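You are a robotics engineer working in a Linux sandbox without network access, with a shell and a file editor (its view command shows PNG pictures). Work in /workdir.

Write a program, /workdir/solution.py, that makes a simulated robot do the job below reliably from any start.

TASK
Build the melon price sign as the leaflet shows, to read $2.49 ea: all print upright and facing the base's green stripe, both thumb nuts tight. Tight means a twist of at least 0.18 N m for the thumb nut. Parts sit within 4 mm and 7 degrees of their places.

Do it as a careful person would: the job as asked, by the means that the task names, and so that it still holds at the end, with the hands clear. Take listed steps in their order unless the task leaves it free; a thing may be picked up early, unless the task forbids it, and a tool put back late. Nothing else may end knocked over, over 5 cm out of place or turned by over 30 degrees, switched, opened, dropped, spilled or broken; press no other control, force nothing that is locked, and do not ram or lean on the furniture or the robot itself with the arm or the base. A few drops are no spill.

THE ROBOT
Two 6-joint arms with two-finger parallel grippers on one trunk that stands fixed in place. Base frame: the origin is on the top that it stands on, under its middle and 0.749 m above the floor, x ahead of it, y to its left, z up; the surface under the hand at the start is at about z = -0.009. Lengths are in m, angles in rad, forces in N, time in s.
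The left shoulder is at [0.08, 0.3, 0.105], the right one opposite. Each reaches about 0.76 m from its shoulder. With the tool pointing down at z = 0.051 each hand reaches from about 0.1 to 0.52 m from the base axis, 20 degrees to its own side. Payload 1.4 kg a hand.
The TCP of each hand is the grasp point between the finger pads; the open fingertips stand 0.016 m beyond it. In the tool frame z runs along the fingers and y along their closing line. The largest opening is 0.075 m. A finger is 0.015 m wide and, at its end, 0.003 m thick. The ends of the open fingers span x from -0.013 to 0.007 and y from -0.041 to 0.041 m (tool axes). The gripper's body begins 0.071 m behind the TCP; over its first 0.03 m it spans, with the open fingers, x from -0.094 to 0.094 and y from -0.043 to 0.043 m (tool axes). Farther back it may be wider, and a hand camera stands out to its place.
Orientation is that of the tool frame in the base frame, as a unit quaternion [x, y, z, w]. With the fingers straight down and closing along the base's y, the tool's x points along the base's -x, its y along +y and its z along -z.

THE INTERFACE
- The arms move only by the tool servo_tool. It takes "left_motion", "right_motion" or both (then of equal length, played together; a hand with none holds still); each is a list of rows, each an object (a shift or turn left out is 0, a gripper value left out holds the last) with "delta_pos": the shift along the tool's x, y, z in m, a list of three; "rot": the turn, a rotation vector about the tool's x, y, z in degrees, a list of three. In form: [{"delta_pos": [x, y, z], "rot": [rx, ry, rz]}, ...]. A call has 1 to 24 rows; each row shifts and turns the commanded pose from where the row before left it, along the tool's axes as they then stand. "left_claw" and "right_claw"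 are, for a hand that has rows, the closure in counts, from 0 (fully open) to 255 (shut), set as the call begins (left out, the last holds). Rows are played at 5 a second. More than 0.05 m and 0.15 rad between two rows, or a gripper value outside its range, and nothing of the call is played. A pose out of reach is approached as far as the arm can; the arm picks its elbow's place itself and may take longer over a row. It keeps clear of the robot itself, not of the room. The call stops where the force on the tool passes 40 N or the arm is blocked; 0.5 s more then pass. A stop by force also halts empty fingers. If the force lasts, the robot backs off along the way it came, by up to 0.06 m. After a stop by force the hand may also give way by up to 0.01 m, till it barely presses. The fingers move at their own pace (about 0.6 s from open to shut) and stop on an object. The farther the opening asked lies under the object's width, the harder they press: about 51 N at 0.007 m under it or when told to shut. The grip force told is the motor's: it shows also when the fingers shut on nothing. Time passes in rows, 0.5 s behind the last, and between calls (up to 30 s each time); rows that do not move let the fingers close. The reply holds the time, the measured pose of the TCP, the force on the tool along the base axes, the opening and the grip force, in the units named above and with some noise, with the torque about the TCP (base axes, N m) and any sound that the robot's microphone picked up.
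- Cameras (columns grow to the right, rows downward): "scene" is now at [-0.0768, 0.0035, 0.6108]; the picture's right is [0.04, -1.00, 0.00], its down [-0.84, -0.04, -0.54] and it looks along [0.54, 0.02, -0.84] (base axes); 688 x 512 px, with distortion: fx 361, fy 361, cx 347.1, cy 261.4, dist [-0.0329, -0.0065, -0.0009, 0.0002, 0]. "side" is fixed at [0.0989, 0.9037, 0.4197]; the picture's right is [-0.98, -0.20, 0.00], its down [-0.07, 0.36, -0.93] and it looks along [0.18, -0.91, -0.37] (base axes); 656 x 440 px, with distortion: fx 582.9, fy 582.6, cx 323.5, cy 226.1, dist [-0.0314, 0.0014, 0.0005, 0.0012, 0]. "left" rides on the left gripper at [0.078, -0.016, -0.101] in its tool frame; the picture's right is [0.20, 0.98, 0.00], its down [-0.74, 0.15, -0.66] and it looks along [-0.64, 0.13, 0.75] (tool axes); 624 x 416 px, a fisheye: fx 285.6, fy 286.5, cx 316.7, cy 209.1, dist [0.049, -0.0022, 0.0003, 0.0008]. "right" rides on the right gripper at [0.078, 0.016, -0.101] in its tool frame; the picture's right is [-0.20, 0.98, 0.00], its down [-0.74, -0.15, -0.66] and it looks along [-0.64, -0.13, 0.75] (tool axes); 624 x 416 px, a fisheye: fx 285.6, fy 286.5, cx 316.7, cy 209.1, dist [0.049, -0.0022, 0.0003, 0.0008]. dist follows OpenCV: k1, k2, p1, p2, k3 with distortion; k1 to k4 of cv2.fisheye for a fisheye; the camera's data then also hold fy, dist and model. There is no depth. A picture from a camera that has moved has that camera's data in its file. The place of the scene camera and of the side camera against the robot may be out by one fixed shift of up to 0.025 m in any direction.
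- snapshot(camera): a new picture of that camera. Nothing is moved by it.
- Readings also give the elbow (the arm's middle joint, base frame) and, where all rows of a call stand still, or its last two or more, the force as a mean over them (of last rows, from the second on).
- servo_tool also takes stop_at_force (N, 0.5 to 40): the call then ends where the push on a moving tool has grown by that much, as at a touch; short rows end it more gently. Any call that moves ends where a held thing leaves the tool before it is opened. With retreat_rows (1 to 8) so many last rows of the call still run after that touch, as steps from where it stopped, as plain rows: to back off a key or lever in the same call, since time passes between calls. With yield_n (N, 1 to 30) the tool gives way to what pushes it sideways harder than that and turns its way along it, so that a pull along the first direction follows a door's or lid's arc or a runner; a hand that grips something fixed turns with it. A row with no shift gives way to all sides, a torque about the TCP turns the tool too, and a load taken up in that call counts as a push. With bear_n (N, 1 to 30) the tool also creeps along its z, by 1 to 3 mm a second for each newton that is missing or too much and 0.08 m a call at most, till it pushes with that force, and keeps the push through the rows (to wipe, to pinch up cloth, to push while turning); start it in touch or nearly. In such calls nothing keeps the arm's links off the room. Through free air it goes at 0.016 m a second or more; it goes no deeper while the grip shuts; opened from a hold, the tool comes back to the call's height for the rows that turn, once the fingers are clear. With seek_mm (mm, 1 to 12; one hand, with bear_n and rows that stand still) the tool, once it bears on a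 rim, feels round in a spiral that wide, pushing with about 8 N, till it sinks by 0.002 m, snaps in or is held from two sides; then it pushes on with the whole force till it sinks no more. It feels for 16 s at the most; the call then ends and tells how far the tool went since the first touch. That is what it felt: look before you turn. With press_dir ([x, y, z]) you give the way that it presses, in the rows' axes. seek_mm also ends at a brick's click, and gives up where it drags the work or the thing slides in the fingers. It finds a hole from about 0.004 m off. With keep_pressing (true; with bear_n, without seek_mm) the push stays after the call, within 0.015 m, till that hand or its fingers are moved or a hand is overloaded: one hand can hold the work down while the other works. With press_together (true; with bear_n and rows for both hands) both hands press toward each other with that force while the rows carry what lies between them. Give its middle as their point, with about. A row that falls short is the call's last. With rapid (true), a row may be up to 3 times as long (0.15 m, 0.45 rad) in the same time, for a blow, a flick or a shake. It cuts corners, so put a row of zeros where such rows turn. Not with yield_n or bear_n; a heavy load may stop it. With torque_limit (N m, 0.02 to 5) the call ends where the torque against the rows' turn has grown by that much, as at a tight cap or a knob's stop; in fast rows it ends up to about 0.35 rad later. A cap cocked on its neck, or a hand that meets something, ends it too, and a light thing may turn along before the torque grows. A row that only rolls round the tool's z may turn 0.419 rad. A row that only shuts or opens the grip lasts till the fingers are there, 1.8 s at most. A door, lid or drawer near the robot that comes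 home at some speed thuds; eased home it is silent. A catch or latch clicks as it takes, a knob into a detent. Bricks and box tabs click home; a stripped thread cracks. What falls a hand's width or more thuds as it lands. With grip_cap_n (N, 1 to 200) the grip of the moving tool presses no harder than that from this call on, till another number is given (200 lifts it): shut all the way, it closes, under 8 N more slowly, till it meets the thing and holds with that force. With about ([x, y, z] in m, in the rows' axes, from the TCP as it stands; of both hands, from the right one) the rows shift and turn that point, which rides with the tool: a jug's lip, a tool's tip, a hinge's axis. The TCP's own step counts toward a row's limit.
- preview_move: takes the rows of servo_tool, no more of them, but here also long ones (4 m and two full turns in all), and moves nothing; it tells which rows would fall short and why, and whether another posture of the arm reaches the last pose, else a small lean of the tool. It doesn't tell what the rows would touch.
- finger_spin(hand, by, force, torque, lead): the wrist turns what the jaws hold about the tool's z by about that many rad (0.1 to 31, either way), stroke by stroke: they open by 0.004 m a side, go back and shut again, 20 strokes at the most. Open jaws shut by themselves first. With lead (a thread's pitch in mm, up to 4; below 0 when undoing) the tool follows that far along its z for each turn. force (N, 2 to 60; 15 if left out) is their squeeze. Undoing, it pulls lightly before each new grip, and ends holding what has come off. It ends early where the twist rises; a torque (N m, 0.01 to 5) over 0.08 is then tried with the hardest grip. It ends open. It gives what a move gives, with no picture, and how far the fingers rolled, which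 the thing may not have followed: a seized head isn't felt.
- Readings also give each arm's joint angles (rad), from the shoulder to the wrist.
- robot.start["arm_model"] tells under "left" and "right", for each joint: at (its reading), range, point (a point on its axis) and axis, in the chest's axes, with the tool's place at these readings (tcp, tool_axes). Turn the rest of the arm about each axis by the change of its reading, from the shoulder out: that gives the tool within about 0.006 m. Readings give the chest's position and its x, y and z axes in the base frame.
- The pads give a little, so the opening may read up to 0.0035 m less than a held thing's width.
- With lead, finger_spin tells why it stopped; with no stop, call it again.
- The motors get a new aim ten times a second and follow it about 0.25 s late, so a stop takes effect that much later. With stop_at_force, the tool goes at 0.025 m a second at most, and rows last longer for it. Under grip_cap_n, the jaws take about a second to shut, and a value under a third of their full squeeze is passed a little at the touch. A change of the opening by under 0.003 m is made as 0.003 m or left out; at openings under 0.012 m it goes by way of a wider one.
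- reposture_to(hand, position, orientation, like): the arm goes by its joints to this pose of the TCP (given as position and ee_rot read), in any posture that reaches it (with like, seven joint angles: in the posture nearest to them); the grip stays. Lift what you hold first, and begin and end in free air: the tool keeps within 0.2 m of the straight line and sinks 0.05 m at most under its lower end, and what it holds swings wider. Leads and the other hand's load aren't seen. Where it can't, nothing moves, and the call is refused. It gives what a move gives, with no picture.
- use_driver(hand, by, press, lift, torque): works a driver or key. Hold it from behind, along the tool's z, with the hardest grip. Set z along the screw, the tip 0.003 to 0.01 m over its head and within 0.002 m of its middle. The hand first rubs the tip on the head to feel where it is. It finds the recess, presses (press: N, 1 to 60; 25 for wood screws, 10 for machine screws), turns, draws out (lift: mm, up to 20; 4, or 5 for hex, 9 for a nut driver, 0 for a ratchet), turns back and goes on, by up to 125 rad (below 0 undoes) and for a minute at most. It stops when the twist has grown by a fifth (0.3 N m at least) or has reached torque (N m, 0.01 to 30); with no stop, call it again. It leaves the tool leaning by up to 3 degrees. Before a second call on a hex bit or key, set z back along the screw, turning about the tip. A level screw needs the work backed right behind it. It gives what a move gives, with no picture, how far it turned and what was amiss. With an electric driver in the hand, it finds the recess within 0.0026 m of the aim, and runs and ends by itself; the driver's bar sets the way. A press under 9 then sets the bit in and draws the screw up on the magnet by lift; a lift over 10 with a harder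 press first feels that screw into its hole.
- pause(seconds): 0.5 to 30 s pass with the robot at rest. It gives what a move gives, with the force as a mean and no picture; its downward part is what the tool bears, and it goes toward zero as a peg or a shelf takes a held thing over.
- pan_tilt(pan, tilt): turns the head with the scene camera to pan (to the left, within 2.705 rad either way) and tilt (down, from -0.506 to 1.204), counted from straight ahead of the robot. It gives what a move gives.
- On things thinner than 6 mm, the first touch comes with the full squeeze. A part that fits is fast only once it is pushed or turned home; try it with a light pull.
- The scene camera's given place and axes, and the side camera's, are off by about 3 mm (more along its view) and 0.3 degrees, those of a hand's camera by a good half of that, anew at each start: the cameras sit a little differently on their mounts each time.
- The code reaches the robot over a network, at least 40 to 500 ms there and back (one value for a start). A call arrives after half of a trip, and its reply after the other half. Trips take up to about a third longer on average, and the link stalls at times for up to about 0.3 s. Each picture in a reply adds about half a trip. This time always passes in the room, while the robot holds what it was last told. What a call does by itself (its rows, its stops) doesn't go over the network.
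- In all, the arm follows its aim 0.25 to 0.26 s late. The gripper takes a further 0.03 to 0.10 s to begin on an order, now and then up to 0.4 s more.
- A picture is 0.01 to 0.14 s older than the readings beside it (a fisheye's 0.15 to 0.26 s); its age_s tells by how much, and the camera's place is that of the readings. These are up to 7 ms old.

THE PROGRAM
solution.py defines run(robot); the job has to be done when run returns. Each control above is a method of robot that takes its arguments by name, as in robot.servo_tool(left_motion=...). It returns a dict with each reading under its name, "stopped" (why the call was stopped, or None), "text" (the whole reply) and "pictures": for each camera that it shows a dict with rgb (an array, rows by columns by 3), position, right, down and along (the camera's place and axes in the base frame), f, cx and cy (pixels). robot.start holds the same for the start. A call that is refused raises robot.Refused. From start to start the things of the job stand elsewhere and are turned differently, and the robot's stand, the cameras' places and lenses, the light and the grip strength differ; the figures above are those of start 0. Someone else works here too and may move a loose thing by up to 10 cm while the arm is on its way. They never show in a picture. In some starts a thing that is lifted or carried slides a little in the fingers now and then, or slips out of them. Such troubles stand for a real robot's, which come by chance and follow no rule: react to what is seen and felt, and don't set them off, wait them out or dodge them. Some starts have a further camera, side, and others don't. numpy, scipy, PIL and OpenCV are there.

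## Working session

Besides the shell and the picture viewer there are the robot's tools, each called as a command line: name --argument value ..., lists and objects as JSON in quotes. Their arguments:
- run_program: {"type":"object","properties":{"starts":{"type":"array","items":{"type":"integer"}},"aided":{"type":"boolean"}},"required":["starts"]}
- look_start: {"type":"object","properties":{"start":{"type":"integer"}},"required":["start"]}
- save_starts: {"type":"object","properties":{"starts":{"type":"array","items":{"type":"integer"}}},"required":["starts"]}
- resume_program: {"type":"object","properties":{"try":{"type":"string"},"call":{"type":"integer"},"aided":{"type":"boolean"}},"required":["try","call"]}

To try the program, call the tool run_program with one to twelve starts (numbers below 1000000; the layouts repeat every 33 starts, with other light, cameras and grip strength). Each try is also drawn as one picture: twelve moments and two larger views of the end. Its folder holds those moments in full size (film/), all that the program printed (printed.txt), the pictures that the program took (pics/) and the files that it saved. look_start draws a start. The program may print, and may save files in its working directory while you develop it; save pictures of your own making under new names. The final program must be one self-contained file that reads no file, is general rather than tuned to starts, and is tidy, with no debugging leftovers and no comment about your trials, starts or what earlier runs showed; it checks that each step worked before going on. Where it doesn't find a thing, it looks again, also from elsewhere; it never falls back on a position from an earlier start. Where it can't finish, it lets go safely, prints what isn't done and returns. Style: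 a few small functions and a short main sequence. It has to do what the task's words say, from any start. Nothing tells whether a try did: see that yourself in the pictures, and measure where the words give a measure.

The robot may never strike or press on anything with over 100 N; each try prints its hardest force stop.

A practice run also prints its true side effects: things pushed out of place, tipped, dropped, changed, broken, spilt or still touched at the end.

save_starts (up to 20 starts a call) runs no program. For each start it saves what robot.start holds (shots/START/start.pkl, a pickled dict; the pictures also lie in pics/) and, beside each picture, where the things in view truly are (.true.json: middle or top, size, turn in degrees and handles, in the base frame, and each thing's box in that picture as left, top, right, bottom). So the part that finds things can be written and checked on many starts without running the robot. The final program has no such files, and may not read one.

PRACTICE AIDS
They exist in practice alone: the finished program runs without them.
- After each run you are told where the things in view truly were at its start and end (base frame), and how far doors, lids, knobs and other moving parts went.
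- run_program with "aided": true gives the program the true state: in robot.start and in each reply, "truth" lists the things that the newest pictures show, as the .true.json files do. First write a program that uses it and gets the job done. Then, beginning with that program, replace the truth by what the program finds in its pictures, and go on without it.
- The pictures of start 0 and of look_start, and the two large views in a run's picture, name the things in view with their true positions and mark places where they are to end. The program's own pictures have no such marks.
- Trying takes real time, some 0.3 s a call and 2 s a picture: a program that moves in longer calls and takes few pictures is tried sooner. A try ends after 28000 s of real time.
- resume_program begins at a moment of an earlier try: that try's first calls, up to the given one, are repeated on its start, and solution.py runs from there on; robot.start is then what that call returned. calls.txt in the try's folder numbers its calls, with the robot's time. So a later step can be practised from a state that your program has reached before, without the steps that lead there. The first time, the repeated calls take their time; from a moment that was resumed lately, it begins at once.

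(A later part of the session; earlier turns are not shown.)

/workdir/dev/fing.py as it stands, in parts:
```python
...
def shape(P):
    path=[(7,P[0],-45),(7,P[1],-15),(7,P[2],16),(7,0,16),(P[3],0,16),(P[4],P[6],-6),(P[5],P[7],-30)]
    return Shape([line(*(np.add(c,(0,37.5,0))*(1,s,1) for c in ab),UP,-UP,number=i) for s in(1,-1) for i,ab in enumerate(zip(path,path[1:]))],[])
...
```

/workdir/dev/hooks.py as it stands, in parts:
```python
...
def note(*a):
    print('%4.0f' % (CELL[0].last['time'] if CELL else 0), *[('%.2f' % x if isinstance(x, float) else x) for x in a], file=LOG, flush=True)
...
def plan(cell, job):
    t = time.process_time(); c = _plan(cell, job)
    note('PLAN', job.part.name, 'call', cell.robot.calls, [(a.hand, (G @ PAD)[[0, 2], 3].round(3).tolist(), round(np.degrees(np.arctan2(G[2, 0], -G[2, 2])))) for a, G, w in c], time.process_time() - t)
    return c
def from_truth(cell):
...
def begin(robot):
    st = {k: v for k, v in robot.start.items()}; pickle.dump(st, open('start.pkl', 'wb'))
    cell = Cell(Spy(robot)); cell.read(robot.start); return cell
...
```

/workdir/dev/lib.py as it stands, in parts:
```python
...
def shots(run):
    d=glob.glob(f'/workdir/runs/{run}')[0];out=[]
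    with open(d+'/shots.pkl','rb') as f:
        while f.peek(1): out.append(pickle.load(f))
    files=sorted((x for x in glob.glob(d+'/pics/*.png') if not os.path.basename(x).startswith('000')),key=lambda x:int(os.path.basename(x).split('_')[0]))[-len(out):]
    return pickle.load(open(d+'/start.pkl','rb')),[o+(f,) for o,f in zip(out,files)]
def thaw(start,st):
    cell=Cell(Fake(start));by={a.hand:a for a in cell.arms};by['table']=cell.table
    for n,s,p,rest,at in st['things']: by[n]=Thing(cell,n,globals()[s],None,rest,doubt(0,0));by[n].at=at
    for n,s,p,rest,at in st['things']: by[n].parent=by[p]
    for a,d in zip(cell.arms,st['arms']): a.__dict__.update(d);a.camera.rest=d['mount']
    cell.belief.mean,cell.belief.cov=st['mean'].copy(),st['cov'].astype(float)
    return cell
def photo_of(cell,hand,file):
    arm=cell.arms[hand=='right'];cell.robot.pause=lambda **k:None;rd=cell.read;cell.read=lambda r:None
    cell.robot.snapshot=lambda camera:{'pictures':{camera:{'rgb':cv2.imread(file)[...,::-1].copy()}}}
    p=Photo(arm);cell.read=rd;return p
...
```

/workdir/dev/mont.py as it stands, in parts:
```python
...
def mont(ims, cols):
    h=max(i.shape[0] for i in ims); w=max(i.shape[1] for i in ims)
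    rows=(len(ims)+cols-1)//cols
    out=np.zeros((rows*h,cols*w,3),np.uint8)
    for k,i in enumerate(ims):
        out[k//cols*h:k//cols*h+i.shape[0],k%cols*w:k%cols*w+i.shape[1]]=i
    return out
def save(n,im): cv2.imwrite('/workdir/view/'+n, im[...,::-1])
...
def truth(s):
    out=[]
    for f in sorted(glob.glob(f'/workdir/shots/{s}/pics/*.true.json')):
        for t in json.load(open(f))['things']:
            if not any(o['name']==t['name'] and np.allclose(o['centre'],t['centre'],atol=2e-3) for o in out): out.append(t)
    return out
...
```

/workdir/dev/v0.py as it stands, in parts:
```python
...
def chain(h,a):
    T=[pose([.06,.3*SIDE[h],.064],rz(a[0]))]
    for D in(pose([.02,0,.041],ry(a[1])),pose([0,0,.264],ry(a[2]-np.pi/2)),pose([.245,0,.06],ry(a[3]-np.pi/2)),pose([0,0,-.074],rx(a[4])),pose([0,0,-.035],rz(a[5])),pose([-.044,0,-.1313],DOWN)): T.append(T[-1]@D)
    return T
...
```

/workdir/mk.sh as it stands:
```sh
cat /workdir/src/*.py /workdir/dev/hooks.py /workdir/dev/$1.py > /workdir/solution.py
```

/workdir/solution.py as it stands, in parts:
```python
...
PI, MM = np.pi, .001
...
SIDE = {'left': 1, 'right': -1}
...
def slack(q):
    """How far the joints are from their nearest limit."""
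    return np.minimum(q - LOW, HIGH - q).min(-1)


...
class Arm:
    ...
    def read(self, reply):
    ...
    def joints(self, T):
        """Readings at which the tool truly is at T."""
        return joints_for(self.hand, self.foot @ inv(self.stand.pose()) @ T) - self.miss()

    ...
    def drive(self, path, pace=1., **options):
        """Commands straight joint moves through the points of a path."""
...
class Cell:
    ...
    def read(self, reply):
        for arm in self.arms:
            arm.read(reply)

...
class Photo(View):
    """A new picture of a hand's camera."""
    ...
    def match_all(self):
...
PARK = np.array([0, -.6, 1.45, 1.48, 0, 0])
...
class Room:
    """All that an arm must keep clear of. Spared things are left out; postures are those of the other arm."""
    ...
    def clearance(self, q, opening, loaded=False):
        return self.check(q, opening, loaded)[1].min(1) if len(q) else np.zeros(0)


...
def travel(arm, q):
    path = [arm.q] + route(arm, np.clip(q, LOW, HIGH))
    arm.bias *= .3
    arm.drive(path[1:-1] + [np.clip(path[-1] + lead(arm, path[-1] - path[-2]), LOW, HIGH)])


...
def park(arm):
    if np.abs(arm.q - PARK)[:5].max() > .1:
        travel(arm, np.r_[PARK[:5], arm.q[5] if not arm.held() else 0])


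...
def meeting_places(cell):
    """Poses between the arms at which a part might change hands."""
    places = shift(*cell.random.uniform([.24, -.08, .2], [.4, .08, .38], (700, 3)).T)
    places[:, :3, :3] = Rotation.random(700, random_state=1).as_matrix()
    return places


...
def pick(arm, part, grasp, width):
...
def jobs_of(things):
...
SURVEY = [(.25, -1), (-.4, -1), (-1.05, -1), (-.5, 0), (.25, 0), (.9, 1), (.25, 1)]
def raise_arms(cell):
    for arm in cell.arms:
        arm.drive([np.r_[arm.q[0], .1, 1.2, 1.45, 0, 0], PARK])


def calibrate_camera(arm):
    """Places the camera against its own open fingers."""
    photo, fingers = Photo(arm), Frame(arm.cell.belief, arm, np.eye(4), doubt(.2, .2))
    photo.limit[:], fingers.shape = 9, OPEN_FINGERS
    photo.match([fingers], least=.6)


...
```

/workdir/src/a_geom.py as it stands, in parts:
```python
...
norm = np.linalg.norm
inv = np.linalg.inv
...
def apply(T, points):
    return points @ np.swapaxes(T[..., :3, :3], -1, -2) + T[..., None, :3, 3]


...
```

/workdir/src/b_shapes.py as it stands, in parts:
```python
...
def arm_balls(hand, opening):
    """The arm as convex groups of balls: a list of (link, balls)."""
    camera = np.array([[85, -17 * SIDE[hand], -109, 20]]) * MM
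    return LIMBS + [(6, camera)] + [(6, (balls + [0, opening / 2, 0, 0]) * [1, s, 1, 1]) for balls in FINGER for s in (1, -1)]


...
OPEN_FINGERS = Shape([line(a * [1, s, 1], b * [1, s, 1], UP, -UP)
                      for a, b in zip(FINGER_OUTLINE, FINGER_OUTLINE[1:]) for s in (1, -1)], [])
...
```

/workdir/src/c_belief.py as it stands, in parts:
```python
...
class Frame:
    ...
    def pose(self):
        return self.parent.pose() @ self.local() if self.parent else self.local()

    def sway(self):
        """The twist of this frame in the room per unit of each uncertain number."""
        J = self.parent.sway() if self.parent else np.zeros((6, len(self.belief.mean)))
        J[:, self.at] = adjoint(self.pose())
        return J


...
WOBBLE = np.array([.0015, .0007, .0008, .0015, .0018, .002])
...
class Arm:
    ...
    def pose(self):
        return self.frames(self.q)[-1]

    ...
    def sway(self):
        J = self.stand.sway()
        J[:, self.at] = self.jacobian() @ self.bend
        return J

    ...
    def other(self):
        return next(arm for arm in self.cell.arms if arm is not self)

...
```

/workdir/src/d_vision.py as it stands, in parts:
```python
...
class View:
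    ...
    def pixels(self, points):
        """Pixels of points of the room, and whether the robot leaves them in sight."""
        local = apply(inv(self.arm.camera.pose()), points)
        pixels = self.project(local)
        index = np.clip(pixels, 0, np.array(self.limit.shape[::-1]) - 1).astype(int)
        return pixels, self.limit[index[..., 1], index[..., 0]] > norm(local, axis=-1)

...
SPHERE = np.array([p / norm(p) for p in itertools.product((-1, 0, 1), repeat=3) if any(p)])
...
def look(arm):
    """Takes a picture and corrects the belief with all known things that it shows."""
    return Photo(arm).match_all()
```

```bash
cd /workdir && ./ed <<'E'
@@ d span
        self.limit = self.sight_limit()
==
    def project(
==
        self.postures = [(other.q, other.bend) for other in self.cell.arms]
        self.covers = list(self.robot_covers())

    def __enter__(self):
        """Within a with block the arms count as standing where they stood for this view."""
        now = [(other.q, other.bend) for other in self.cell.arms]
        for other, (other.q, other.bend) in zip(self.cell.arms, self.postures):
            other.wobble(1)
        self.postures = now
        return self

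    def __exit__(self, *error):
        self.__enter__()

@@ d span
    def sight_limit(self):
==
    def edges(
==
    def rays(self, pixels):
        """Directions in the camera's frame in which the pixels look."""
        offsets, table = (pixels - [self.data['cx'], self.data['cy']]) / self.data['f'], np.linspace(0, 1.4, 100)
        r = norm(offsets, axis=1) + 1e-9
        angle = np.interp(r, table * np.polyval([*self.data['dist'][::-1], 1], table ** 2), table)
        return np.c_[offsets * (np.sin(angle) / r)[:, None], np.cos(angle)]

    def robot_covers(self):
        """For the lens rim and each piece of the robot: the pixels it covers, and its bounding planes on the near side."""
        rim = np.ones(self.data['rgb'].shape[:2], np.uint8)
        cv2.circle(rim, (round(self.data['cx']), round(self.data['cy'])), round(1.14 * self.data['f']), 0, -1)
        rim[[0, -1]] = rim[:, [0, -1]] = 1
        yield rim, np.zeros((0, 3)), np.zeros(0)
        for arm in self.cell.arms:
            frames = inv(self.arm.camera.pose()) @ arm.frames(arm.q)
            for link, balls in arm_balls(arm.hand, arm.opening):
                points = apply(frames[link], (balls[:, None, :3] + balls[:, None, 3:] * SPHERE).reshape(-1, 3))
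                normals = SPHERE @ frames[link][:3, :3].T
                bounds = (points @ normals.T).max(0)
                points = points[points[:, 2] > np.maximum(.3 * norm(points, axis=1), .035)]
                if len(points) > 2:
                    hull = cv2.convexHull(self.project(points).round().astype(np.int32))
                    cover = cv2.polylines(cv2.fillConvexPoly(np.zeros_like(rim), hull, 1), [hull], True, 1, 4)
                    yield cover, normals[bounds < 0], bounds[bounds < 0]

    def pixels(self, points):
        """Pixels of points of the room, and whether the robot leaves them in sight."""
        local = apply(inv(self.arm.camera.pose()), points)
        pixels, seen = self.project(local), np.ones(local.shape[:-1], bool)
        index = np.clip(pixels, 0, np.array(self.data['rgb'].shape[1::-1]) - 1).astype(int)
        for cover, normals, bounds in self.covers:
            covered = seen & (cover[index[..., 1], index[..., 0]] > 0)
            seen[covered] = (local[covered] @ normals.T > bounds - .001).any(1)
        return pixels, seen

@@ d add


def common_spots(photos):
    """Spots seen in two pictures: the numbers of both pictures and the two rays."""
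    sift, matcher, spots, pairs = cv2.SIFT_create(1200, contrastThreshold=.02), cv2.BFMatcher(), [], []
    for photo in photos:
        keys, looks = sift.detectAndCompute(photo.rgb, 1 - np.max([cover for cover, *_ in photo.covers], 0))
        spots.append((photo.rays(np.reshape([key.pt for key in keys], (-1, 2))), looks))
    for (i, (rays, looks)), (j, (other_rays, other_looks)) in itertools.combinations(enumerate(spots), 2):
        if min(len(rays), len(other_rays)) > 2:
            forth, back = ({a.queryIdx: a.trainIdx for a, b in matcher.knnMatch(*two, 2) if a.distance < .72 * b.distance}
                           for two in ((looks, other_looks), (other_looks, looks)))
            found = [np.r_[i, j, rays[a], other_rays[b]] for a, b in forth.items()
                     if back.get(b) == a and rays[a] @ other_rays[b] < .9999]
            pairs += found[::1 + len(found) // 40]
    pairs = np.reshape(pairs, (-1, 8))
    return pairs[:, :2].T.astype(int), np.array([pairs[:, 2:5], pairs[:, 5:]])


def align_cameras(photos):
    """Corrects the calibration of the arms so that the rays to a spot from different pictures meet."""
    belief, (numbers, rays) = photos[0].cell.belief, common_spots(photos)
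    prior, root = belief.mean, belief.root()
    z = np.zeros(len(prior))
    for width in np.geomspace(.08, .005, 16):
        poses, sways = [], []
        for photo in photos:
            with photo:
                poses.append(photo.arm.camera.pose())
                sways.append(photo.arm.camera.sway() @ root)
        poses, sways = np.array(poses)[numbers], np.array(sways)[numbers]
        (a, b), eyes = (poses[..., :3, :3] @ rays[..., None])[..., 0], poses[..., :3, 3]
        moments = np.cross(eyes, [a, b])
        scale = norm(np.cross(eyes[1] - eyes[0], [a, b]), axis=(0, 2))
        miss = (a * moments[1] + b * moments[0]).sum(1) / scale
        slope = np.c_[np.cross(b, a), np.cross(moments[1], a) + np.cross(b, moments[0])] / scale[:, None]
        A = (slope[:, None] @ (sways[1] - sways[0]))[:, 0]
        weight = 1e4 / (1 + (miss / width) ** 4)
        spread = inv(np.eye(len(z)) + A.T * weight @ A)
        z = spread @ (A.T * weight @ (A @ z - miss))
        belief.mean = prior + root @ z
    belief.cov = root @ spread @ root.T
@@ d sub
np.linalg.cholesky(belief.cov + 1e-13 * np.eye(len(belief.cov)))
==
belief.root()
@@ d sub
least=.45
==
least=.55
@@ c sub
    def blur(self
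==
    def root(self):
        return np.linalg.cholesky(self.cov + 1e-13 * np.eye(len(self.cov)))

    def blur(self
@@ c span
        fresh = min(1, norm(step) / .5)
==
    def miss(self)
==
        self.wobble(min(1, norm(step) / .5))

    def wobble(self, share):
        """A move renews this share of the errors that differ from one posture to the next."""
        self.cell.belief.blur(self.at[6:12], np.diag(WOBBLE) * (share + .2 * (share > .002)) ** .5, (1 - share) ** .5)

@@ h sub
photo.limit[:], fingers.shape = 9, OPEN_FINGERS
==
photo.covers, fingers.shape = [], OPEN_FINGERS
@@ lib.py sub
(p.limit>5).astype(np.uint8)
==
1-np.max([c[0] for c in p.covers],0)
@@ lib.py add
def survey_of(run):
    """A fresh cell with the survey pictures of a run."""
    start,S=shots(run);st=dict(S[2][1]);st['things']=[];cell=thaw(start,st);P=[]
    for h,st,tr,f in S[2:16]:
        for a,d in zip(cell.arms,st['arms']): a.__dict__.update(d)
        P.append(photo_of(cell,h,f))
    return cell,P,S
E
cd dev; cat > s1.py <<'E'
from lib import *
for run in sys.argv[1:]:
    cell,P,S=survey_of(run);t=time.time();align_cameras(P);print(run,time.time()-t)
    final=thaw(cell.robot.start,S[16][1])
    for k in (0,1):
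        a,b=cell.arms[k],final.arms[k];a.bend=b.bend;B=np.zeros((6,len(cell.belief.mean)));B[:,a.at]=a.bend
        print(np.degrees(a.miss()),np.degrees(b.miss()),np.degrees(np.sqrt(np.diag(B@cell.belief.cov@B.T))))
E
python3 s1.py 013_start0 013_start8 013_start20 013_start29
```

```text
013_start0 2.0666298866271973
[-0.03  0.23  0.32 -1.42 -0.59  0.38] [-0.04 -0.02  0.2  -1.2  -0.73  0.2 ] [0.29 0.31 0.47 0.4  0.3  0.39]
[-0.09  0.36  0.21 -2.38  1.62 -0.58] [-0.25 -0.02 -0.17 -1.92  1.7  -0.54] [0.29 0.33 0.47 0.43 0.34 0.42]
013_start8 2.361602783203125
[ 0.29 -0.05  0.53  2.1   0.31 -0.69] [ 0.19  0.14  0.48  2.1   0.37 -0.95] [0.28 0.26 0.47 0.37 0.27 0.36]
[-0.14  0.31  0.07 -0.43  1.72 -4.18] [-0.06  0.13  0.1  -0.31  1.45 -4.6 ] [0.28 0.31 0.46 0.36 0.3  0.39]
013_start20 2.303856611251831
[-0.06  0.15  0.35  0.12 -1.62  2.65] [-0.11  0.27  0.18  0.22 -1.69  2.09] [0.28 0.3  0.47 0.42 0.18 0.24]
[-0.12  0.19  0.21 -0.8  -0.51 -0.86] [ 0.02  0.    0.16 -0.46 -1.05 -1.49] [0.28 0.32 0.46 0.4  0.31 0.39]
013_start29 1.8873639106750488
[-0.2   0.32  0.34  0.97 -1.35 -1.94] [-0.06  0.51  0.4   0.81 -1.26 -1.88] [0.28 0.33 0.47 0.43 0.17 0.24]
[-0.21  0.46  0.73  5.93 -0.8   2.6 ] [-0.04  0.32  0.37  1.99  0.11  2.61] [0.29 0.33 0.47 0.4  0.28 0.43]
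```

```bash
cd /workdir && ./ed <<'E'
@@ h add


def survey(cell):
    """Takes pictures of the whole table from above with both hands."""
    photos = []
    for arm in cell.arms:
        s = SIDE[arm.hand]
        for pan, roll in SURVEY:
            arm.drive([np.array([s * pan, -.3, 1.45, 1.48, -.15 * s * roll, 1.57 * s * roll])])
            photos.append(Photo(arm))
        arm.drive([PARK])
    return photos
@@ hooks.py span
def dev_survey
==
    t = TRUTH
==
def dev_survey(cell):
    [calibrate_camera(a) for a in cell.arms]; raise_arms(cell); photos = survey(cell); align_cameras(photos); from_truth(cell)
    for p in photos:
        with p: p.match_all()
    note('survey', [round(sum(p.found.values()) / (1 + sum(p.expected.values())), 2).item() for p in photos if p.expected])
@@ f sub
def viewpoints(arm, focus, postures=None):
==
def viewpoints(arm, focus, postures=None, distances=(.14, .36)):
@@ f sub
random.uniform(.14, .36, count)
==
random.uniform(*distances, count)
E
cat > dev/m2.py <<'E'
def run(robot):
    import traceback
    cell = begin(robot); dev_survey(cell); J = {j.part.name: j for j in jobs_of(cell.things)}
    b = [t for t in robot.start['truth'] if t['name'] == 'sign base'][0]['centre']
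    name, spots = KEY[min(KEY, key=lambda k: np.hypot(k[0] - b[0], k[1] - b[1]))]
    job = J[name]; chain = plan(cell, job); arm = chain[0][0]; part = job.part; pick(arm, part, *chain[0][1:]); eye = arm.other()
    for spot, d in spots:
      try:
        d = np.array(d) / norm(d); best = []
        for P in np.vstack([meeting_places(cell) for _ in range(2)]):
            q = arm.joints(P @ inv(part.local()))
            if slack(q) < .15 or (P[:3, :3] @ d)[2] < .45 or Room(arm, postures=[]).clearance(q[None], arm.opening, True)[0] < .03: continue
            here, arm.q = arm.q, q; X = apply(P, np.array([spot]) * MM)[0]
            V = viewpoints(eye, X, distances=(.07, .12)); arm.q = here
            if len(V):
                r = (eye.frames(V)[-1] @ eye.camera.local())[:, :3, 3] - X; c = np.arccos(r @ P[:3, :3] @ d / norm(r, axis=1)) + 3 * norm(r, axis=1)
                best.append((c.min(), q, V[c.argmin()]))
            if len(best) > 50: break
        c, q, v = min(best, key=lambda b: b[0]); park(eye); travel(arm, q); travel(eye, v); look(eye); note('SHOW', NPIC[0], name, spot, d, c)
      except Exception: note(traceback.format_exc())
E
python3 - <<'E'
import sys; sys.path.insert(0,'/workdir/dev')
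from mont import truth
X,Y=(1,.0,-.1),(0,-1,-.1)
K={20:('tile $',[((18,0,2),X),((0,0,2),Y),((0,0,2),(.5,-.5,-.7))]),0:('post 1',[((12,0,2),X),((0,0,2),Y),((8,0,143),(1,0,.4)),((0,0,155),(0,-1,0))]),
8:('origin strip',[((110,0,5),X),((100,0,5),Y),((-100,0,5),(-.5,-.5,-.7))]),29:('name panel',[((110,0,5),X),((100,0,5),Y),((-100,0,5),(-.5,-.5,-.7))]),
6:('melon topper',[((12,0,5),X),((0,0,15),Y)]),3:('nut 1',[((0,0,0),(1,0,-.1)),((0,0,0),(.1,0,-1)),((0,0,0),(.5,.5,-.7))]),16:('cross bar',[((119,0,0),(0,.3,-1)),((-119,0,12),(0,.3,1)),((45,0,12),(0,.3,1))])}
K={tuple([t for t in truth(n) if t['name']=='sign base'][0]['centre'][:2]):v for n,v in K.items()}
open('/workdir/dev/m2.py','a').write('KEY = %r\n'%K)
E
sh mk.sh m2; python3 -c "import ast;ast.parse(open('solution.py').read())"
```

```text
(no output)
```

run_program --starts '[20,0,8,29,6,3,16]' --aided true

```text
start 20: the program ran to its end; ended at 127 s after 82 calls; force stops 0; side effects: sign dollar is still touched; picture: runs/014_start20/film.png
truly, at the start (base frame, m): sign base middle [0.293, -0.047, 0.005], turned -104.0 degrees; nine tile middle [0.196, 0.352, 0.033], turned -77.0 degrees; dollar tile middle [0.208, 0.299, 0.033], turned -77.0 degrees; two tile middle [0.232, 0.194, 0.033], turned -77.0 degrees; each tile middle [0.276, 0.315, 0.065], turned -77.0 degrees; four tile middle [0.288, 0.262, 0.065], turned -77.0 degrees; grooved post middle [0.445, 0.318, 0.081], turned -88.0 degrees; grooved post middle [0.447, 0.258, 0.081], turned -88.0 degrees; origin strip middle [0.449, -0.247, 0.002], turned 104.0 degrees; name panel middle [0.259, -0.404, 0.021], turned -108.0 degrees; cross bar middle [0.364, -0.41, -0.001], turned -95.0 degrees; melon topper middle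 [0.451, 0.106, 0.03], turned -88.0 degrees; star topper middle [0.449, 0.188, 0.042], turned -88.0 degrees; thumb nut middle [0.158, 0.043, 0.001], turned -63.0 degrees; thumb nut middle [0.149, -0.102, 0.001], turned -176.0 degrees; three tile middle [0.3, 0.209, 0.065], turned -77.0 degrees
truly, at the end (base frame, m): sign base middle [0.293, -0.047, 0.005], turned -104.0 degrees; nine tile middle [0.196, 0.352, 0.033], turned -77.0 degrees; dollar tile middle [0.245, 0.039, 0.371], turned 3.0 degrees; two tile middle [0.232, 0.194, 0.033], turned -77.0 degrees; each tile middle [0.276, 0.315, 0.065], turned -77.0 degrees; four tile middle [0.288, 0.262, 0.065], turned -77.0 degrees; grooved post middle [0.445, 0.318, 0.081], turned -88.0 degrees; grooved post middle [0.447, 0.258, 0.081], turned -88.0 degrees; origin strip middle [0.449, -0.247, 0.002], turned 104.0 degrees; name panel middle [0.259, -0.404, 0.021], turned -108.0 degrees; cross bar middle [0.364, -0.41, -0.001], turned -95.0 degrees; melon topper middle [0.451, 0.106, 0.03], turned -88.0 degrees; star topper middle [0.449, 0.188, 0.042], turned -88.0 degrees; thumb nut middle [0.158, 0.043, 0.001], turned -63.0 degrees; thumb nut middle [0.149, -0.102, 0.001], turned -176.0 degrees; three tile middle [0.3, 0.209, 0.065], turned -77.0 degrees

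start 0: the program ran to its end; ended at 161 s after 93 calls; force stops 0; side effects: sign post0 is still touched; picture: runs/014_start0/film.png
truly, at the start (base frame, m): sign base middle [0.295, -0.009, 0.003], turned 85.0 degrees; nine tile middle [0.243, 0.394, 0.031], turned -103.0 degrees; dollar tile middle [0.231, 0.341, 0.031], turned -103.0 degrees; two tile middle [0.206, 0.236, 0.031], turned -103.0 degrees; each tile middle [0.299, 0.325, 0.063], turned -103.0 degrees; four tile middle [0.287, 0.273, 0.063], turned -103.0 degrees; grooved post middle [0.497, 0.311, 0.079], turned -106.0 degrees; grooved post middle [0.48, 0.253, 0.079], turned -106.0 degrees; origin strip middle [0.418, -0.369, 0.0], turned -92.0 degrees; name panel middle [0.343, -0.301, 0.018], turned -81.0 degrees; cross bar middle [0.54, -0.326, -0.003], turned 104.0 degrees; melon topper middle [0.437, 0.107, 0.028], turned -106.0 degrees; star topper middle [0.46, 0.186, 0.039], turned -106.0 degrees; thumb nut middle [0.161, -0.209, -0.002], turned -155.0 degrees; thumb nut middle [0.399, -0.043, -0.002], turned 59.0 degrees; five tile middle [0.311, 0.378, 0.063], turned -103.0 degrees
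truly, at the end (base frame, m): sign base middle [0.295, -0.009, 0.003], turned 85.0 degrees; nine tile middle [0.243, 0.394, 0.031], turned -103.0 degrees; dollar tile middle [0.231, 0.341, 0.031], turned -103.0 degrees; two tile middle [0.206, 0.236, 0.031], turned -103.0 degrees; each tile middle [0.299, 0.325, 0.063], turned -103.0 degrees; four tile middle [0.287, 0.273, 0.063], turned -103.0 degrees; grooved post middle [0.255, 0.061, 0.339], turned 52.0 degrees; grooved post middle [0.48, 0.253, 0.079], turned -106.0 degrees; origin strip middle [0.418, -0.369, 0.0], turned -92.0 degrees; name panel middle [0.343, -0.301, 0.018], turned -81.0 degrees; cross bar middle [0.54, -0.326, -0.003], turned 104.0 degrees; melon topper middle [0.437, 0.107, 0.028], turned -106.0 degrees; star topper middle [0.46, 0.186, 0.039], turned -106.0 degrees; thumb nut middle [0.161, -0.209, -0.002], turned -155.0 degrees; thumb nut middle [0.399, -0.043, -0.002], turned 59.0 degrees; three tile middle [0.275, 0.22, 0.063], turned -103.0 degrees

start 8: the program crashed; ended at 82 s after 50 calls; force stops 0; side effects: none; picture: runs/014_start8/film.png
truly, at the start (base frame, m): sign base middle [0.257, -0.149, 0.005], turned -87.0 degrees; nine tile middle [0.222, 0.219, 0.033], turned -91.0 degrees; dollar tile middle [0.221, 0.165, 0.033], turned -91.0 degrees; two tile middle [0.219, 0.057, 0.033], turned -91.0 degrees; each tile middle [0.291, 0.164, 0.065], turned -91.0 degrees; four tile middle [0.29, 0.11, 0.065], turned -91.0 degrees; grooved post middle [0.384, 0.15, 0.081], turned -89.0 degrees; grooved post middle [0.385, 0.09, 0.081], turned -89.0 degrees; origin strip middle [0.23, -0.484, 0.01], turned -127.0 degrees; name panel middle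 [0.27, -0.514, 0.02], turned -127.0 degrees; cross bar middle [0.406, -0.38, -0.001], turned -87.0 degrees; melon topper middle [0.388, -0.062, 0.03], turned -89.0 degrees; star topper middle [0.386, 0.02, 0.041], turned -89.0 degrees; thumb nut middle [0.375, -0.147, 0.0], turned 75.0 degrees; thumb nut middle [0.118, -0.124, 0.0], turned -83.0 degrees; five tile middle [0.292, 0.218, 0.065], turned -91.0 degrees
truly, at the end (base frame, m): sign base middle [0.257, -0.149, 0.005], turned -87.0 degrees; nine tile middle [0.222, 0.219, 0.033], turned -91.0 degrees; dollar tile middle [0.221, 0.165, 0.033], turned -91.0 degrees; two tile middle [0.219, 0.057, 0.033], turned -91.0 degrees; each tile middle [0.291, 0.164, 0.065], turned -91.0 degrees; four tile middle [0.29, 0.11, 0.065], turned -91.0 degrees; grooved post middle [0.384, 0.15, 0.081], turned -89.0 degrees; grooved post middle [0.385, 0.09, 0.081], turned -89.0 degrees; origin strip middle [0.23, -0.484, 0.01], turned -127.0 degrees; name panel middle [0.27, -0.514, 0.02], turned -127.0 degrees; cross bar middle [0.406, -0.38, -0.001], turned -87.0 degrees; melon topper middle [0.388, -0.062, 0.03], turned -89.0 degrees; star topper middle [0.386, 0.02, 0.041], turned -89.0 degrees; thumb nut middle [0.375, -0.147, 0.0], turned 75.0 degrees; thumb nut middle [0.118, -0.124, 0.0], turned -83.0 degrees; five tile middle [0.292, 0.218, 0.065], turned -91.0 degrees
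Traceback (most recent call last):
  File "solution.py", line 1323, in run
    job = J[name]; chain = plan(cell, job); arm = chain[0][0]; part = job.part; pick(arm, part, *chain[0][1:]); eye = arm.other()
                           ~~~~^^^^^^^^^^^
  File "solution.py", line 1276, in plan
    t = time.process_time(); c = _plan(cell, job)
                                 ~~~~~^^^^^^^^^^^
  File "solution.py", line 926, in plan
    raise Setback(f'no grasp for the {part.name}')
<run_path>.Setback: no grasp for the origin strip

start 29: the program ran to its end; ended at 166 s after 83 calls; force stops 0; side effects: sign panel is still touched; picture: runs/014_start29/film.png
truly, at the start (base frame, m): sign base middle [0.263, -0.046, 0.003], turned 87.0 degrees; nine tile middle [0.236, 0.323, 0.031], turned -76.0 degrees; dollar tile middle [0.249, 0.27, 0.031], turned -76.0 degrees; two tile middle [0.274, 0.165, 0.031], turned -76.0 degrees; each tile middle [0.317, 0.287, 0.063], turned -76.0 degrees; four tile middle [0.329, 0.234, 0.063], turned -76.0 degrees; grooved post middle [0.495, 0.372, 0.079], turned -108.0 degrees; grooved post middle [0.476, 0.315, 0.079], turned -108.0 degrees; origin strip middle [0.145, -0.258, 0.0], turned -99.0 degrees; name panel middle [0.299, -0.33, 0.018], turned -97.0 degrees; cross bar middle [0.506, -0.347, -0.003], turned -147.0 degrees; melon topper middle [0.428, 0.17, 0.028], turned -108.0 degrees; star topper middle [0.454, 0.248, 0.039], turned -108.0 degrees; thumb nut middle [0.406, -0.009, -0.002], turned 93.0 degrees; thumb nut middle [0.503, 0.064, -0.002], turned 96.0 degrees; five tile middle [0.304, 0.339, 0.063], turned -76.0 degrees
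truly, at the end (base frame, m): sign base middle [0.263, -0.046, 0.003], turned 87.0 degrees; nine tile middle [0.236, 0.323, 0.031], turned -76.0 degrees; dollar tile middle [0.249, 0.27, 0.031], turned -76.0 degrees; two tile middle [0.274, 0.165, 0.031], turned -76.0 degrees; each tile middle [0.317, 0.287, 0.063], turned -76.0 degrees; four tile middle [0.329, 0.234, 0.063], turned -76.0 degrees; grooved post middle [0.495, 0.372, 0.079], turned -108.0 degrees; grooved post middle [0.476, 0.315, 0.079], turned -108.0 degrees; origin strip middle [0.145, -0.258, 0.0], turned -99.0 degrees; name panel middle [0.348, -0.022, 0.282], turned -154.0 degrees; cross bar middle [0.506, -0.347, -0.003], turned -147.0 degrees; melon topper middle [0.428, 0.17, 0.028], turned -108.0 degrees; star topper middle [0.454, 0.248, 0.039], turned -108.0 degrees; thumb nut middle [0.406, -0.009, -0.002], turned 93.0 degrees; thumb nut middle [0.503, 0.064, -0.002], turned 96.0 degrees; three tile middle [0.342, 0.182, 0.063], turned -76.0 degrees

start 6: the program ran to its end; ended at 126 s after 78 calls; force stops 0; side effects: sign melon is still touched; picture: runs/014_start6/film.png
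truly, at the start (base frame, m): sign base middle [0.257, -0.052, 0.005], turned 93.0 degrees; nine tile middle [0.162, 0.329, 0.033], turned -88.0 degrees; dollar tile middle [0.163, 0.276, 0.033], turned -88.0 degrees; two tile middle [0.166, 0.168, 0.033], turned -88.0 degrees; each tile middle [0.233, 0.277, 0.065], turned -88.0 degrees; four tile middle [0.235, 0.223, 0.065], turned -88.0 degrees; grooved post middle [0.418, 0.285, 0.081], turned -96.0 degrees; grooved post middle [0.412, 0.226, 0.081], turned -96.0 degrees; origin strip middle [0.166, -0.395, 0.01], turned -88.0 degrees; name panel middle [0.216, -0.394, 0.02], turned -88.0 degrees; cross bar middle [0.341, -0.417, -0.001], turned 86.0 degrees; melon topper middle [0.397, 0.074, 0.03], turned -96.0 degrees; star topper middle [0.405, 0.156, 0.041], turned -96.0 degrees; thumb nut middle [0.427, -0.116, 0.0], turned 128.0 degrees; thumb nut middle [0.114, -0.147, 0.0], turned -100.0 degrees; post holder middle [0.408, 0.184, 0.005], turned -96.0 degrees
truly, at the end (base frame, m): sign base middle [0.257, -0.052, 0.005], turned 93.0 degrees; nine tile middle [0.162, 0.329, 0.033], turned -88.0 degrees; dollar tile middle [0.163, 0.276, 0.033], turned -88.0 degrees; two tile middle [0.166, 0.168, 0.033], turned -88.0 degrees; each tile middle [0.233, 0.277, 0.065], turned -88.0 degrees; four tile middle [0.235, 0.223, 0.065], turned -88.0 degrees; grooved post middle [0.418, 0.285, 0.081], turned -96.0 degrees; grooved post middle [0.411, 0.226, 0.081], turned -96.0 degrees; origin strip middle [0.166, -0.395, 0.01], turned -88.0 degrees; name panel middle [0.216, -0.394, 0.02], turned -88.0 degrees; cross bar middle [0.341, -0.417, -0.001], turned 86.0 degrees; melon topper middle [0.337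, 0.041, 0.271], turned 125.0 degrees; star topper middle [0.404, 0.156, 0.041], turned -96.0 degrees; thumb nut middle [0.427, -0.116, 0.0], turned 128.0 degrees; thumb nut middle [0.114, -0.147, 0.0], turned -100.0 degrees; three tile middle [0.236, 0.169, 0.065], turned -88.0 degrees

start 3: the program crashed; ended at 116 s after 74 calls; force stops 0; side effects: none; picture: runs/014_start3/film.png
truly, at the start (base frame, m): sign base middle [0.276, -0.22, 0.007], turned 91.0 degrees; nine tile middle [0.227, 0.191, 0.035], turned -120.0 degrees; dollar tile middle [0.2, 0.144, 0.035], turned -120.0 degrees; two tile middle [0.146, 0.051, 0.035], turned -120.0 degrees; each tile middle [0.261, 0.109, 0.067], turned -120.0 degrees; four tile middle [0.234, 0.063, 0.067], turned -120.0 degrees; grooved post middle [0.446, 0.143, 0.083], turned -89.0 degrees; grooved post middle [0.447, 0.083, 0.083], turned -89.0 degrees; origin strip middle [0.267, -0.547, 0.012], turned -78.0 degrees; name panel middle [0.315, -0.536, 0.022], turned -78.0 degrees; cross bar middle [0.454, -0.468, 0.001], turned -100.0 degrees; melon topper middle [0.45, -0.069, 0.032], turned -89.0 degrees; star topper middle [0.448, 0.013, 0.043], turned -89.0 degrees; thumb nut middle [0.152, -0.308, 0.002], turned -6.0 degrees; thumb nut middle [0.413, -0.283, 0.002], turned -146.0 degrees; five tile middle [0.288, 0.156, 0.067], turned -120.0 degrees
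truly, at the end (base frame, m): sign base middle [0.276, -0.22, 0.007], turned 91.0 degrees; nine tile middle [0.227, 0.191, 0.035], turned -120.0 degrees; dollar tile middle [0.2, 0.144, 0.035], turned -120.0 degrees; two tile middle [0.146, 0.051, 0.035], turned -120.0 degrees; each tile middle [0.261, 0.109, 0.067], turned -120.0 degrees; four tile middle [0.234, 0.063, 0.067], turned -120.0 degrees; grooved post middle [0.446, 0.143, 0.083], turned -89.0 degrees; grooved post middle [0.447, 0.083, 0.083], turned -89.0 degrees; origin strip middle [0.267, -0.547, 0.012], turned -78.0 degrees; name panel middle [0.315, -0.536, 0.022], turned -78.0 degrees; cross bar middle [0.454, -0.468, 0.001], turned -100.0 degrees; melon topper middle [0.45, -0.069, 0.032], turned -89.0 degrees; star topper middle [0.448, 0.013, 0.043], turned -89.0 degrees; thumb nut middle [0.152, -0.308, 0.002], turned -6.0 degrees; thumb nut middle [0.413, -0.283, 0.002], turned -146.0 degrees; panel holder middle [0.291, -0.542, 0.002], turned -78.0 degrees
Traceback (most recent call last):
  File "solution.py", line 1323, in run
    job = J[name]; chain = plan(cell, job); arm = chain[0][0]; part = job.part; pick(arm, part, *chain[0][1:]); eye = arm.other()
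                                                                                ~~~~^^^^^^^^^^^^^^^^^^^^^^^^^^
  File "solution.py", line 1009, in pick
    take_hold(arm, part, grasp, width)
    ~~~~~~~~~^^^^^^^^^^^^^^^^^^^^^^^^^
  File "solution.py", line 1000, in take_hold
    raise Setback(f'the {part.name} is not between the fingers')
<run_path>.Setback: the nut 1 is not between the fingers

start 16: the program ran to its end; ended at 136 s after 86 calls; force stops 0; side effects: sign bar is still touched; picture: runs/014_start16/film.png
truly, at the start (base frame, m): sign base middle [0.279, -0.222, 0.007], turned -87.0 degrees; nine tile middle [0.092, 0.137, 0.035], turned -69.0 degrees; dollar tile middle [0.11, 0.086, 0.035], turned -69.0 degrees; two tile middle [0.148, -0.015, 0.035], turned -69.0 degrees; each tile middle [0.176, 0.111, 0.067], turned -69.0 degrees; four tile middle [0.195, 0.06, 0.067], turned -69.0 degrees; grooved post middle [0.381, 0.171, 0.083], turned -82.0 degrees; grooved post middle [0.39, 0.112, 0.083], turned -82.0 degrees; origin strip middle [0.219, -0.525, 0.012], turned -113.0 degrees; name panel middle [0.265, -0.544, 0.022], turned -113.0 degrees; cross bar middle [0.433, -0.637, 0.001], turned -98.0 degrees; melon topper middle [0.412, -0.038, 0.032], turned -82.0 degrees; star topper middle [0.4, 0.043, 0.043], turned -82.0 degrees; thumb nut middle [0.19, -0.362, 0.002], turned -127.0 degrees; thumb nut middle [0.154, -0.217, 0.002], turned 132.0 degrees; leaflet middle [0.605, -0.284, 0.127], turned -92.0 degrees
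truly, at the end (base frame, m): sign base middle [0.279, -0.222, 0.007], turned -87.0 degrees; nine tile middle [0.092, 0.137, 0.035], turned -69.0 degrees; dollar tile middle [0.11, 0.086, 0.035], turned -69.0 degrees; two tile middle [0.148, -0.015, 0.035], turned -69.0 degrees; each tile middle [0.176, 0.111, 0.067], turned -69.0 degrees; four tile middle [0.195, 0.06, 0.067], turned -69.0 degrees; grooved post middle [0.381, 0.171, 0.083], turned -82.0 degrees; grooved post middle [0.39, 0.112, 0.083], turned -82.0 degrees; origin strip middle [0.219, -0.525, 0.012], turned -113.0 degrees; name panel middle [0.265, -0.544, 0.022], turned -113.0 degrees; cross bar middle [0.245, -0.079, 0.211], turned -35.0 degrees; melon topper middle [0.412, -0.038, 0.032], turned -82.0 degrees; star topper middle [0.4, 0.043, 0.043], turned -82.0 degrees; thumb nut middle [0.19, -0.362, 0.002], turned -127.0 degrees; thumb nut middle [0.154, -0.217, 0.002], turned 132.0 degrees; three tile middle [0.214, 0.01, 0.067], turned -69.0 degrees
```

```bash
cd /workdir && grep -h "survey\|SHOW\|Setback\|Error" runs/014_*/log.txt | cut -c1-130; tail -5 runs/014_start3/log.txt; tail -3 runs/014_start3/calls.txt | cut -c1-300; cd dev; cat > t2.py <<'E'
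from lib import *
import re
ims=[]
for run in sys.argv[1:]:
    start,S=shots(run)
    for l in open(f'/workdir/runs/{run}/log.txt'):
        m=re.search(r'SHOW (\d+) (.*?) (\(.*?\))',l)
        if not m: continue
        h,st,tr,f=S[int(m[1])-1];cell=thaw(start,st);p=photo_of(cell,h,f);p.match_all();part=cell.things[m[2]]
        X=apply(part.pose(),np.array([eval(m[3])])*MM)[0];d=X-p.arm.camera.pose()[:3,3];d/=norm(d);R=part.pose()[:3,:3];up=R[:,2] if abs(d@R[:,2])<.85 else R[:,1]
        r=np.cross(d,up);r/=norm(r);dn=np.cross(d,r);g=(np.arange(440)-220)/10000
        P=X+g[None,:,None]*r+g[:,None,None]*dn;u=p.pixels(P)[0].astype(np.float32)
        im=cv2.remap(p.rgb,u,None,cv2.INTER_CUBIC);im=(255*np.clip(im/np.percentile(im,99.5),0,1)**.9).astype(np.uint8)
        ray=p.rays(p.edges([part])[0])@p.arm.camera.pose()[:3,:3].T;Q=ray/(ray@d)[:,None]*norm(X-p.arm.camera.pose()[:3,3])
        for x,y in zip(Q@r*1e4+220,Q@dn*1e4+220): cv2.circle(im,(int(x),int(y)),1,(255,0,255),-1)
        cv2.putText(im,m[2]+str((-d@R).round(1)),(5,20),0,.6,(255,0,0),2);ims.append(im)
save('g.png',mont(ims,4))
E
python3 t2.py 014_start20 014_start0 014_start29 014_start6 014_start16
```

```text
  72 survey [0.92, 0.92, 0.96, 0.89, 0.94, 0.95, 0.93, 0.93, 0.92, 0.94, 0.95, 0.89, 0.97, 0.98]
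 108 SHOW 21 post 1 (12, 0, 2) [ 1.   0.  -0.1] 0.29
 126 SHOW 22 post 1 (0, 0, 2) [ 0.  -1.  -0.1] 0.28
 144 SHOW 23 post 1 (8, 0, 143) [0.9 0.  0.4] 1.69
 161 SHOW 24 post 1 (0, 0, 155) [ 0. -1.  0.] 2.19
  69 survey [0.9, 0.9, 0.96, 0.95, 0.91, 0.93, 0.97, 0.95, 0.96, 0.94, 0.93, 0.96, 0.97, 0.96]
 111 SHOW 21 cross bar (119, 0, 0) [ 0.   0.3 -1. ] 0.33
 124 SHOW 22 cross bar (-119, 0, 12) [0.  0.3 1. ] 1.05
 136 SHOW 23 cross bar (45, 0, 12) [0.  0.3 1. ] 0.32
  68 survey [0.89, 0.93, 0.91, 0.95, 0.9, 0.97, 0.95, 0.92, 0.91, 0.91, 0.92, 0.98, 0.96, 0.96]
 102 SHOW 21 tile $ (18, 0, 2) [ 1.   0.  -0.1] 0.27
 115 SHOW 22 tile $ (0, 0, 2) [ 0.  -1.  -0.1] 0.26
 127 SHOW 23 tile $ (0, 0, 2) [ 0.5 -0.5 -0.7] 0.28
  88 survey [0.95, 0.95, 0.95, 0.94, 0.95, 0.99, 0.97, 0.88, 0.87, 0.91, 0.87, 0.86, 0.94, 0.9]
 128 SHOW 21 name panel (110, 0, 5) [ 1.   0.  -0.1] 0.24
 148 SHOW 22 name panel (100, 0, 5) [ 0.  -1.  -0.1] 0.25
 165 SHOW 23 name panel (-100, 0, 5) [-0.5 -0.5 -0.7] 0.32
  75 survey [0.84, 0.83, 0.9, 0.88, 0.8, 0.9, 0.92, 0.92, 0.92, 0.9, 0.9, 0.93, 0.97, 0.96]
  74 survey [0.89, 0.92, 0.94, 0.92, 0.93, 0.89, 0.92, 0.97, 0.95, 0.94, 0.93, 0.98, 0.98, 0.97]
 110 SHOW 21 melon topper (12, 0, 5) [ 1.   0.  -0.1] 0.29
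 126 SHOW 22 melon topper (0, 0, 15) [ 0.  -1.  -0.1] 0.26
  82 survey [0.88, 0.91, 0.93, 0.88, 0.91, 0.96, 0.97, 0.95, 0.94, 0.94, 0.93, 0.99, 0.99, 0.93]
  75 None
  75 PLAN nut 1 call 50 [('right', [0.0, 0.013], 0), ('left', [0.0, 0.004], 160), ('right', [0.0, 0.013], -53)] 4.51
  88   pic 17 r [-1.   0.  -0.1] base:284/286
  95   pic 18 r [0.3 0.2 0.4] base:283/284 nut1:26/54
 104   pic 19 r [-0.4 -0.1  0.7] base:291/291 nut1:17/59
72 112.6 s servo_tool
73 114.1 s servo_tool
74 116.2 s servo_tool
```

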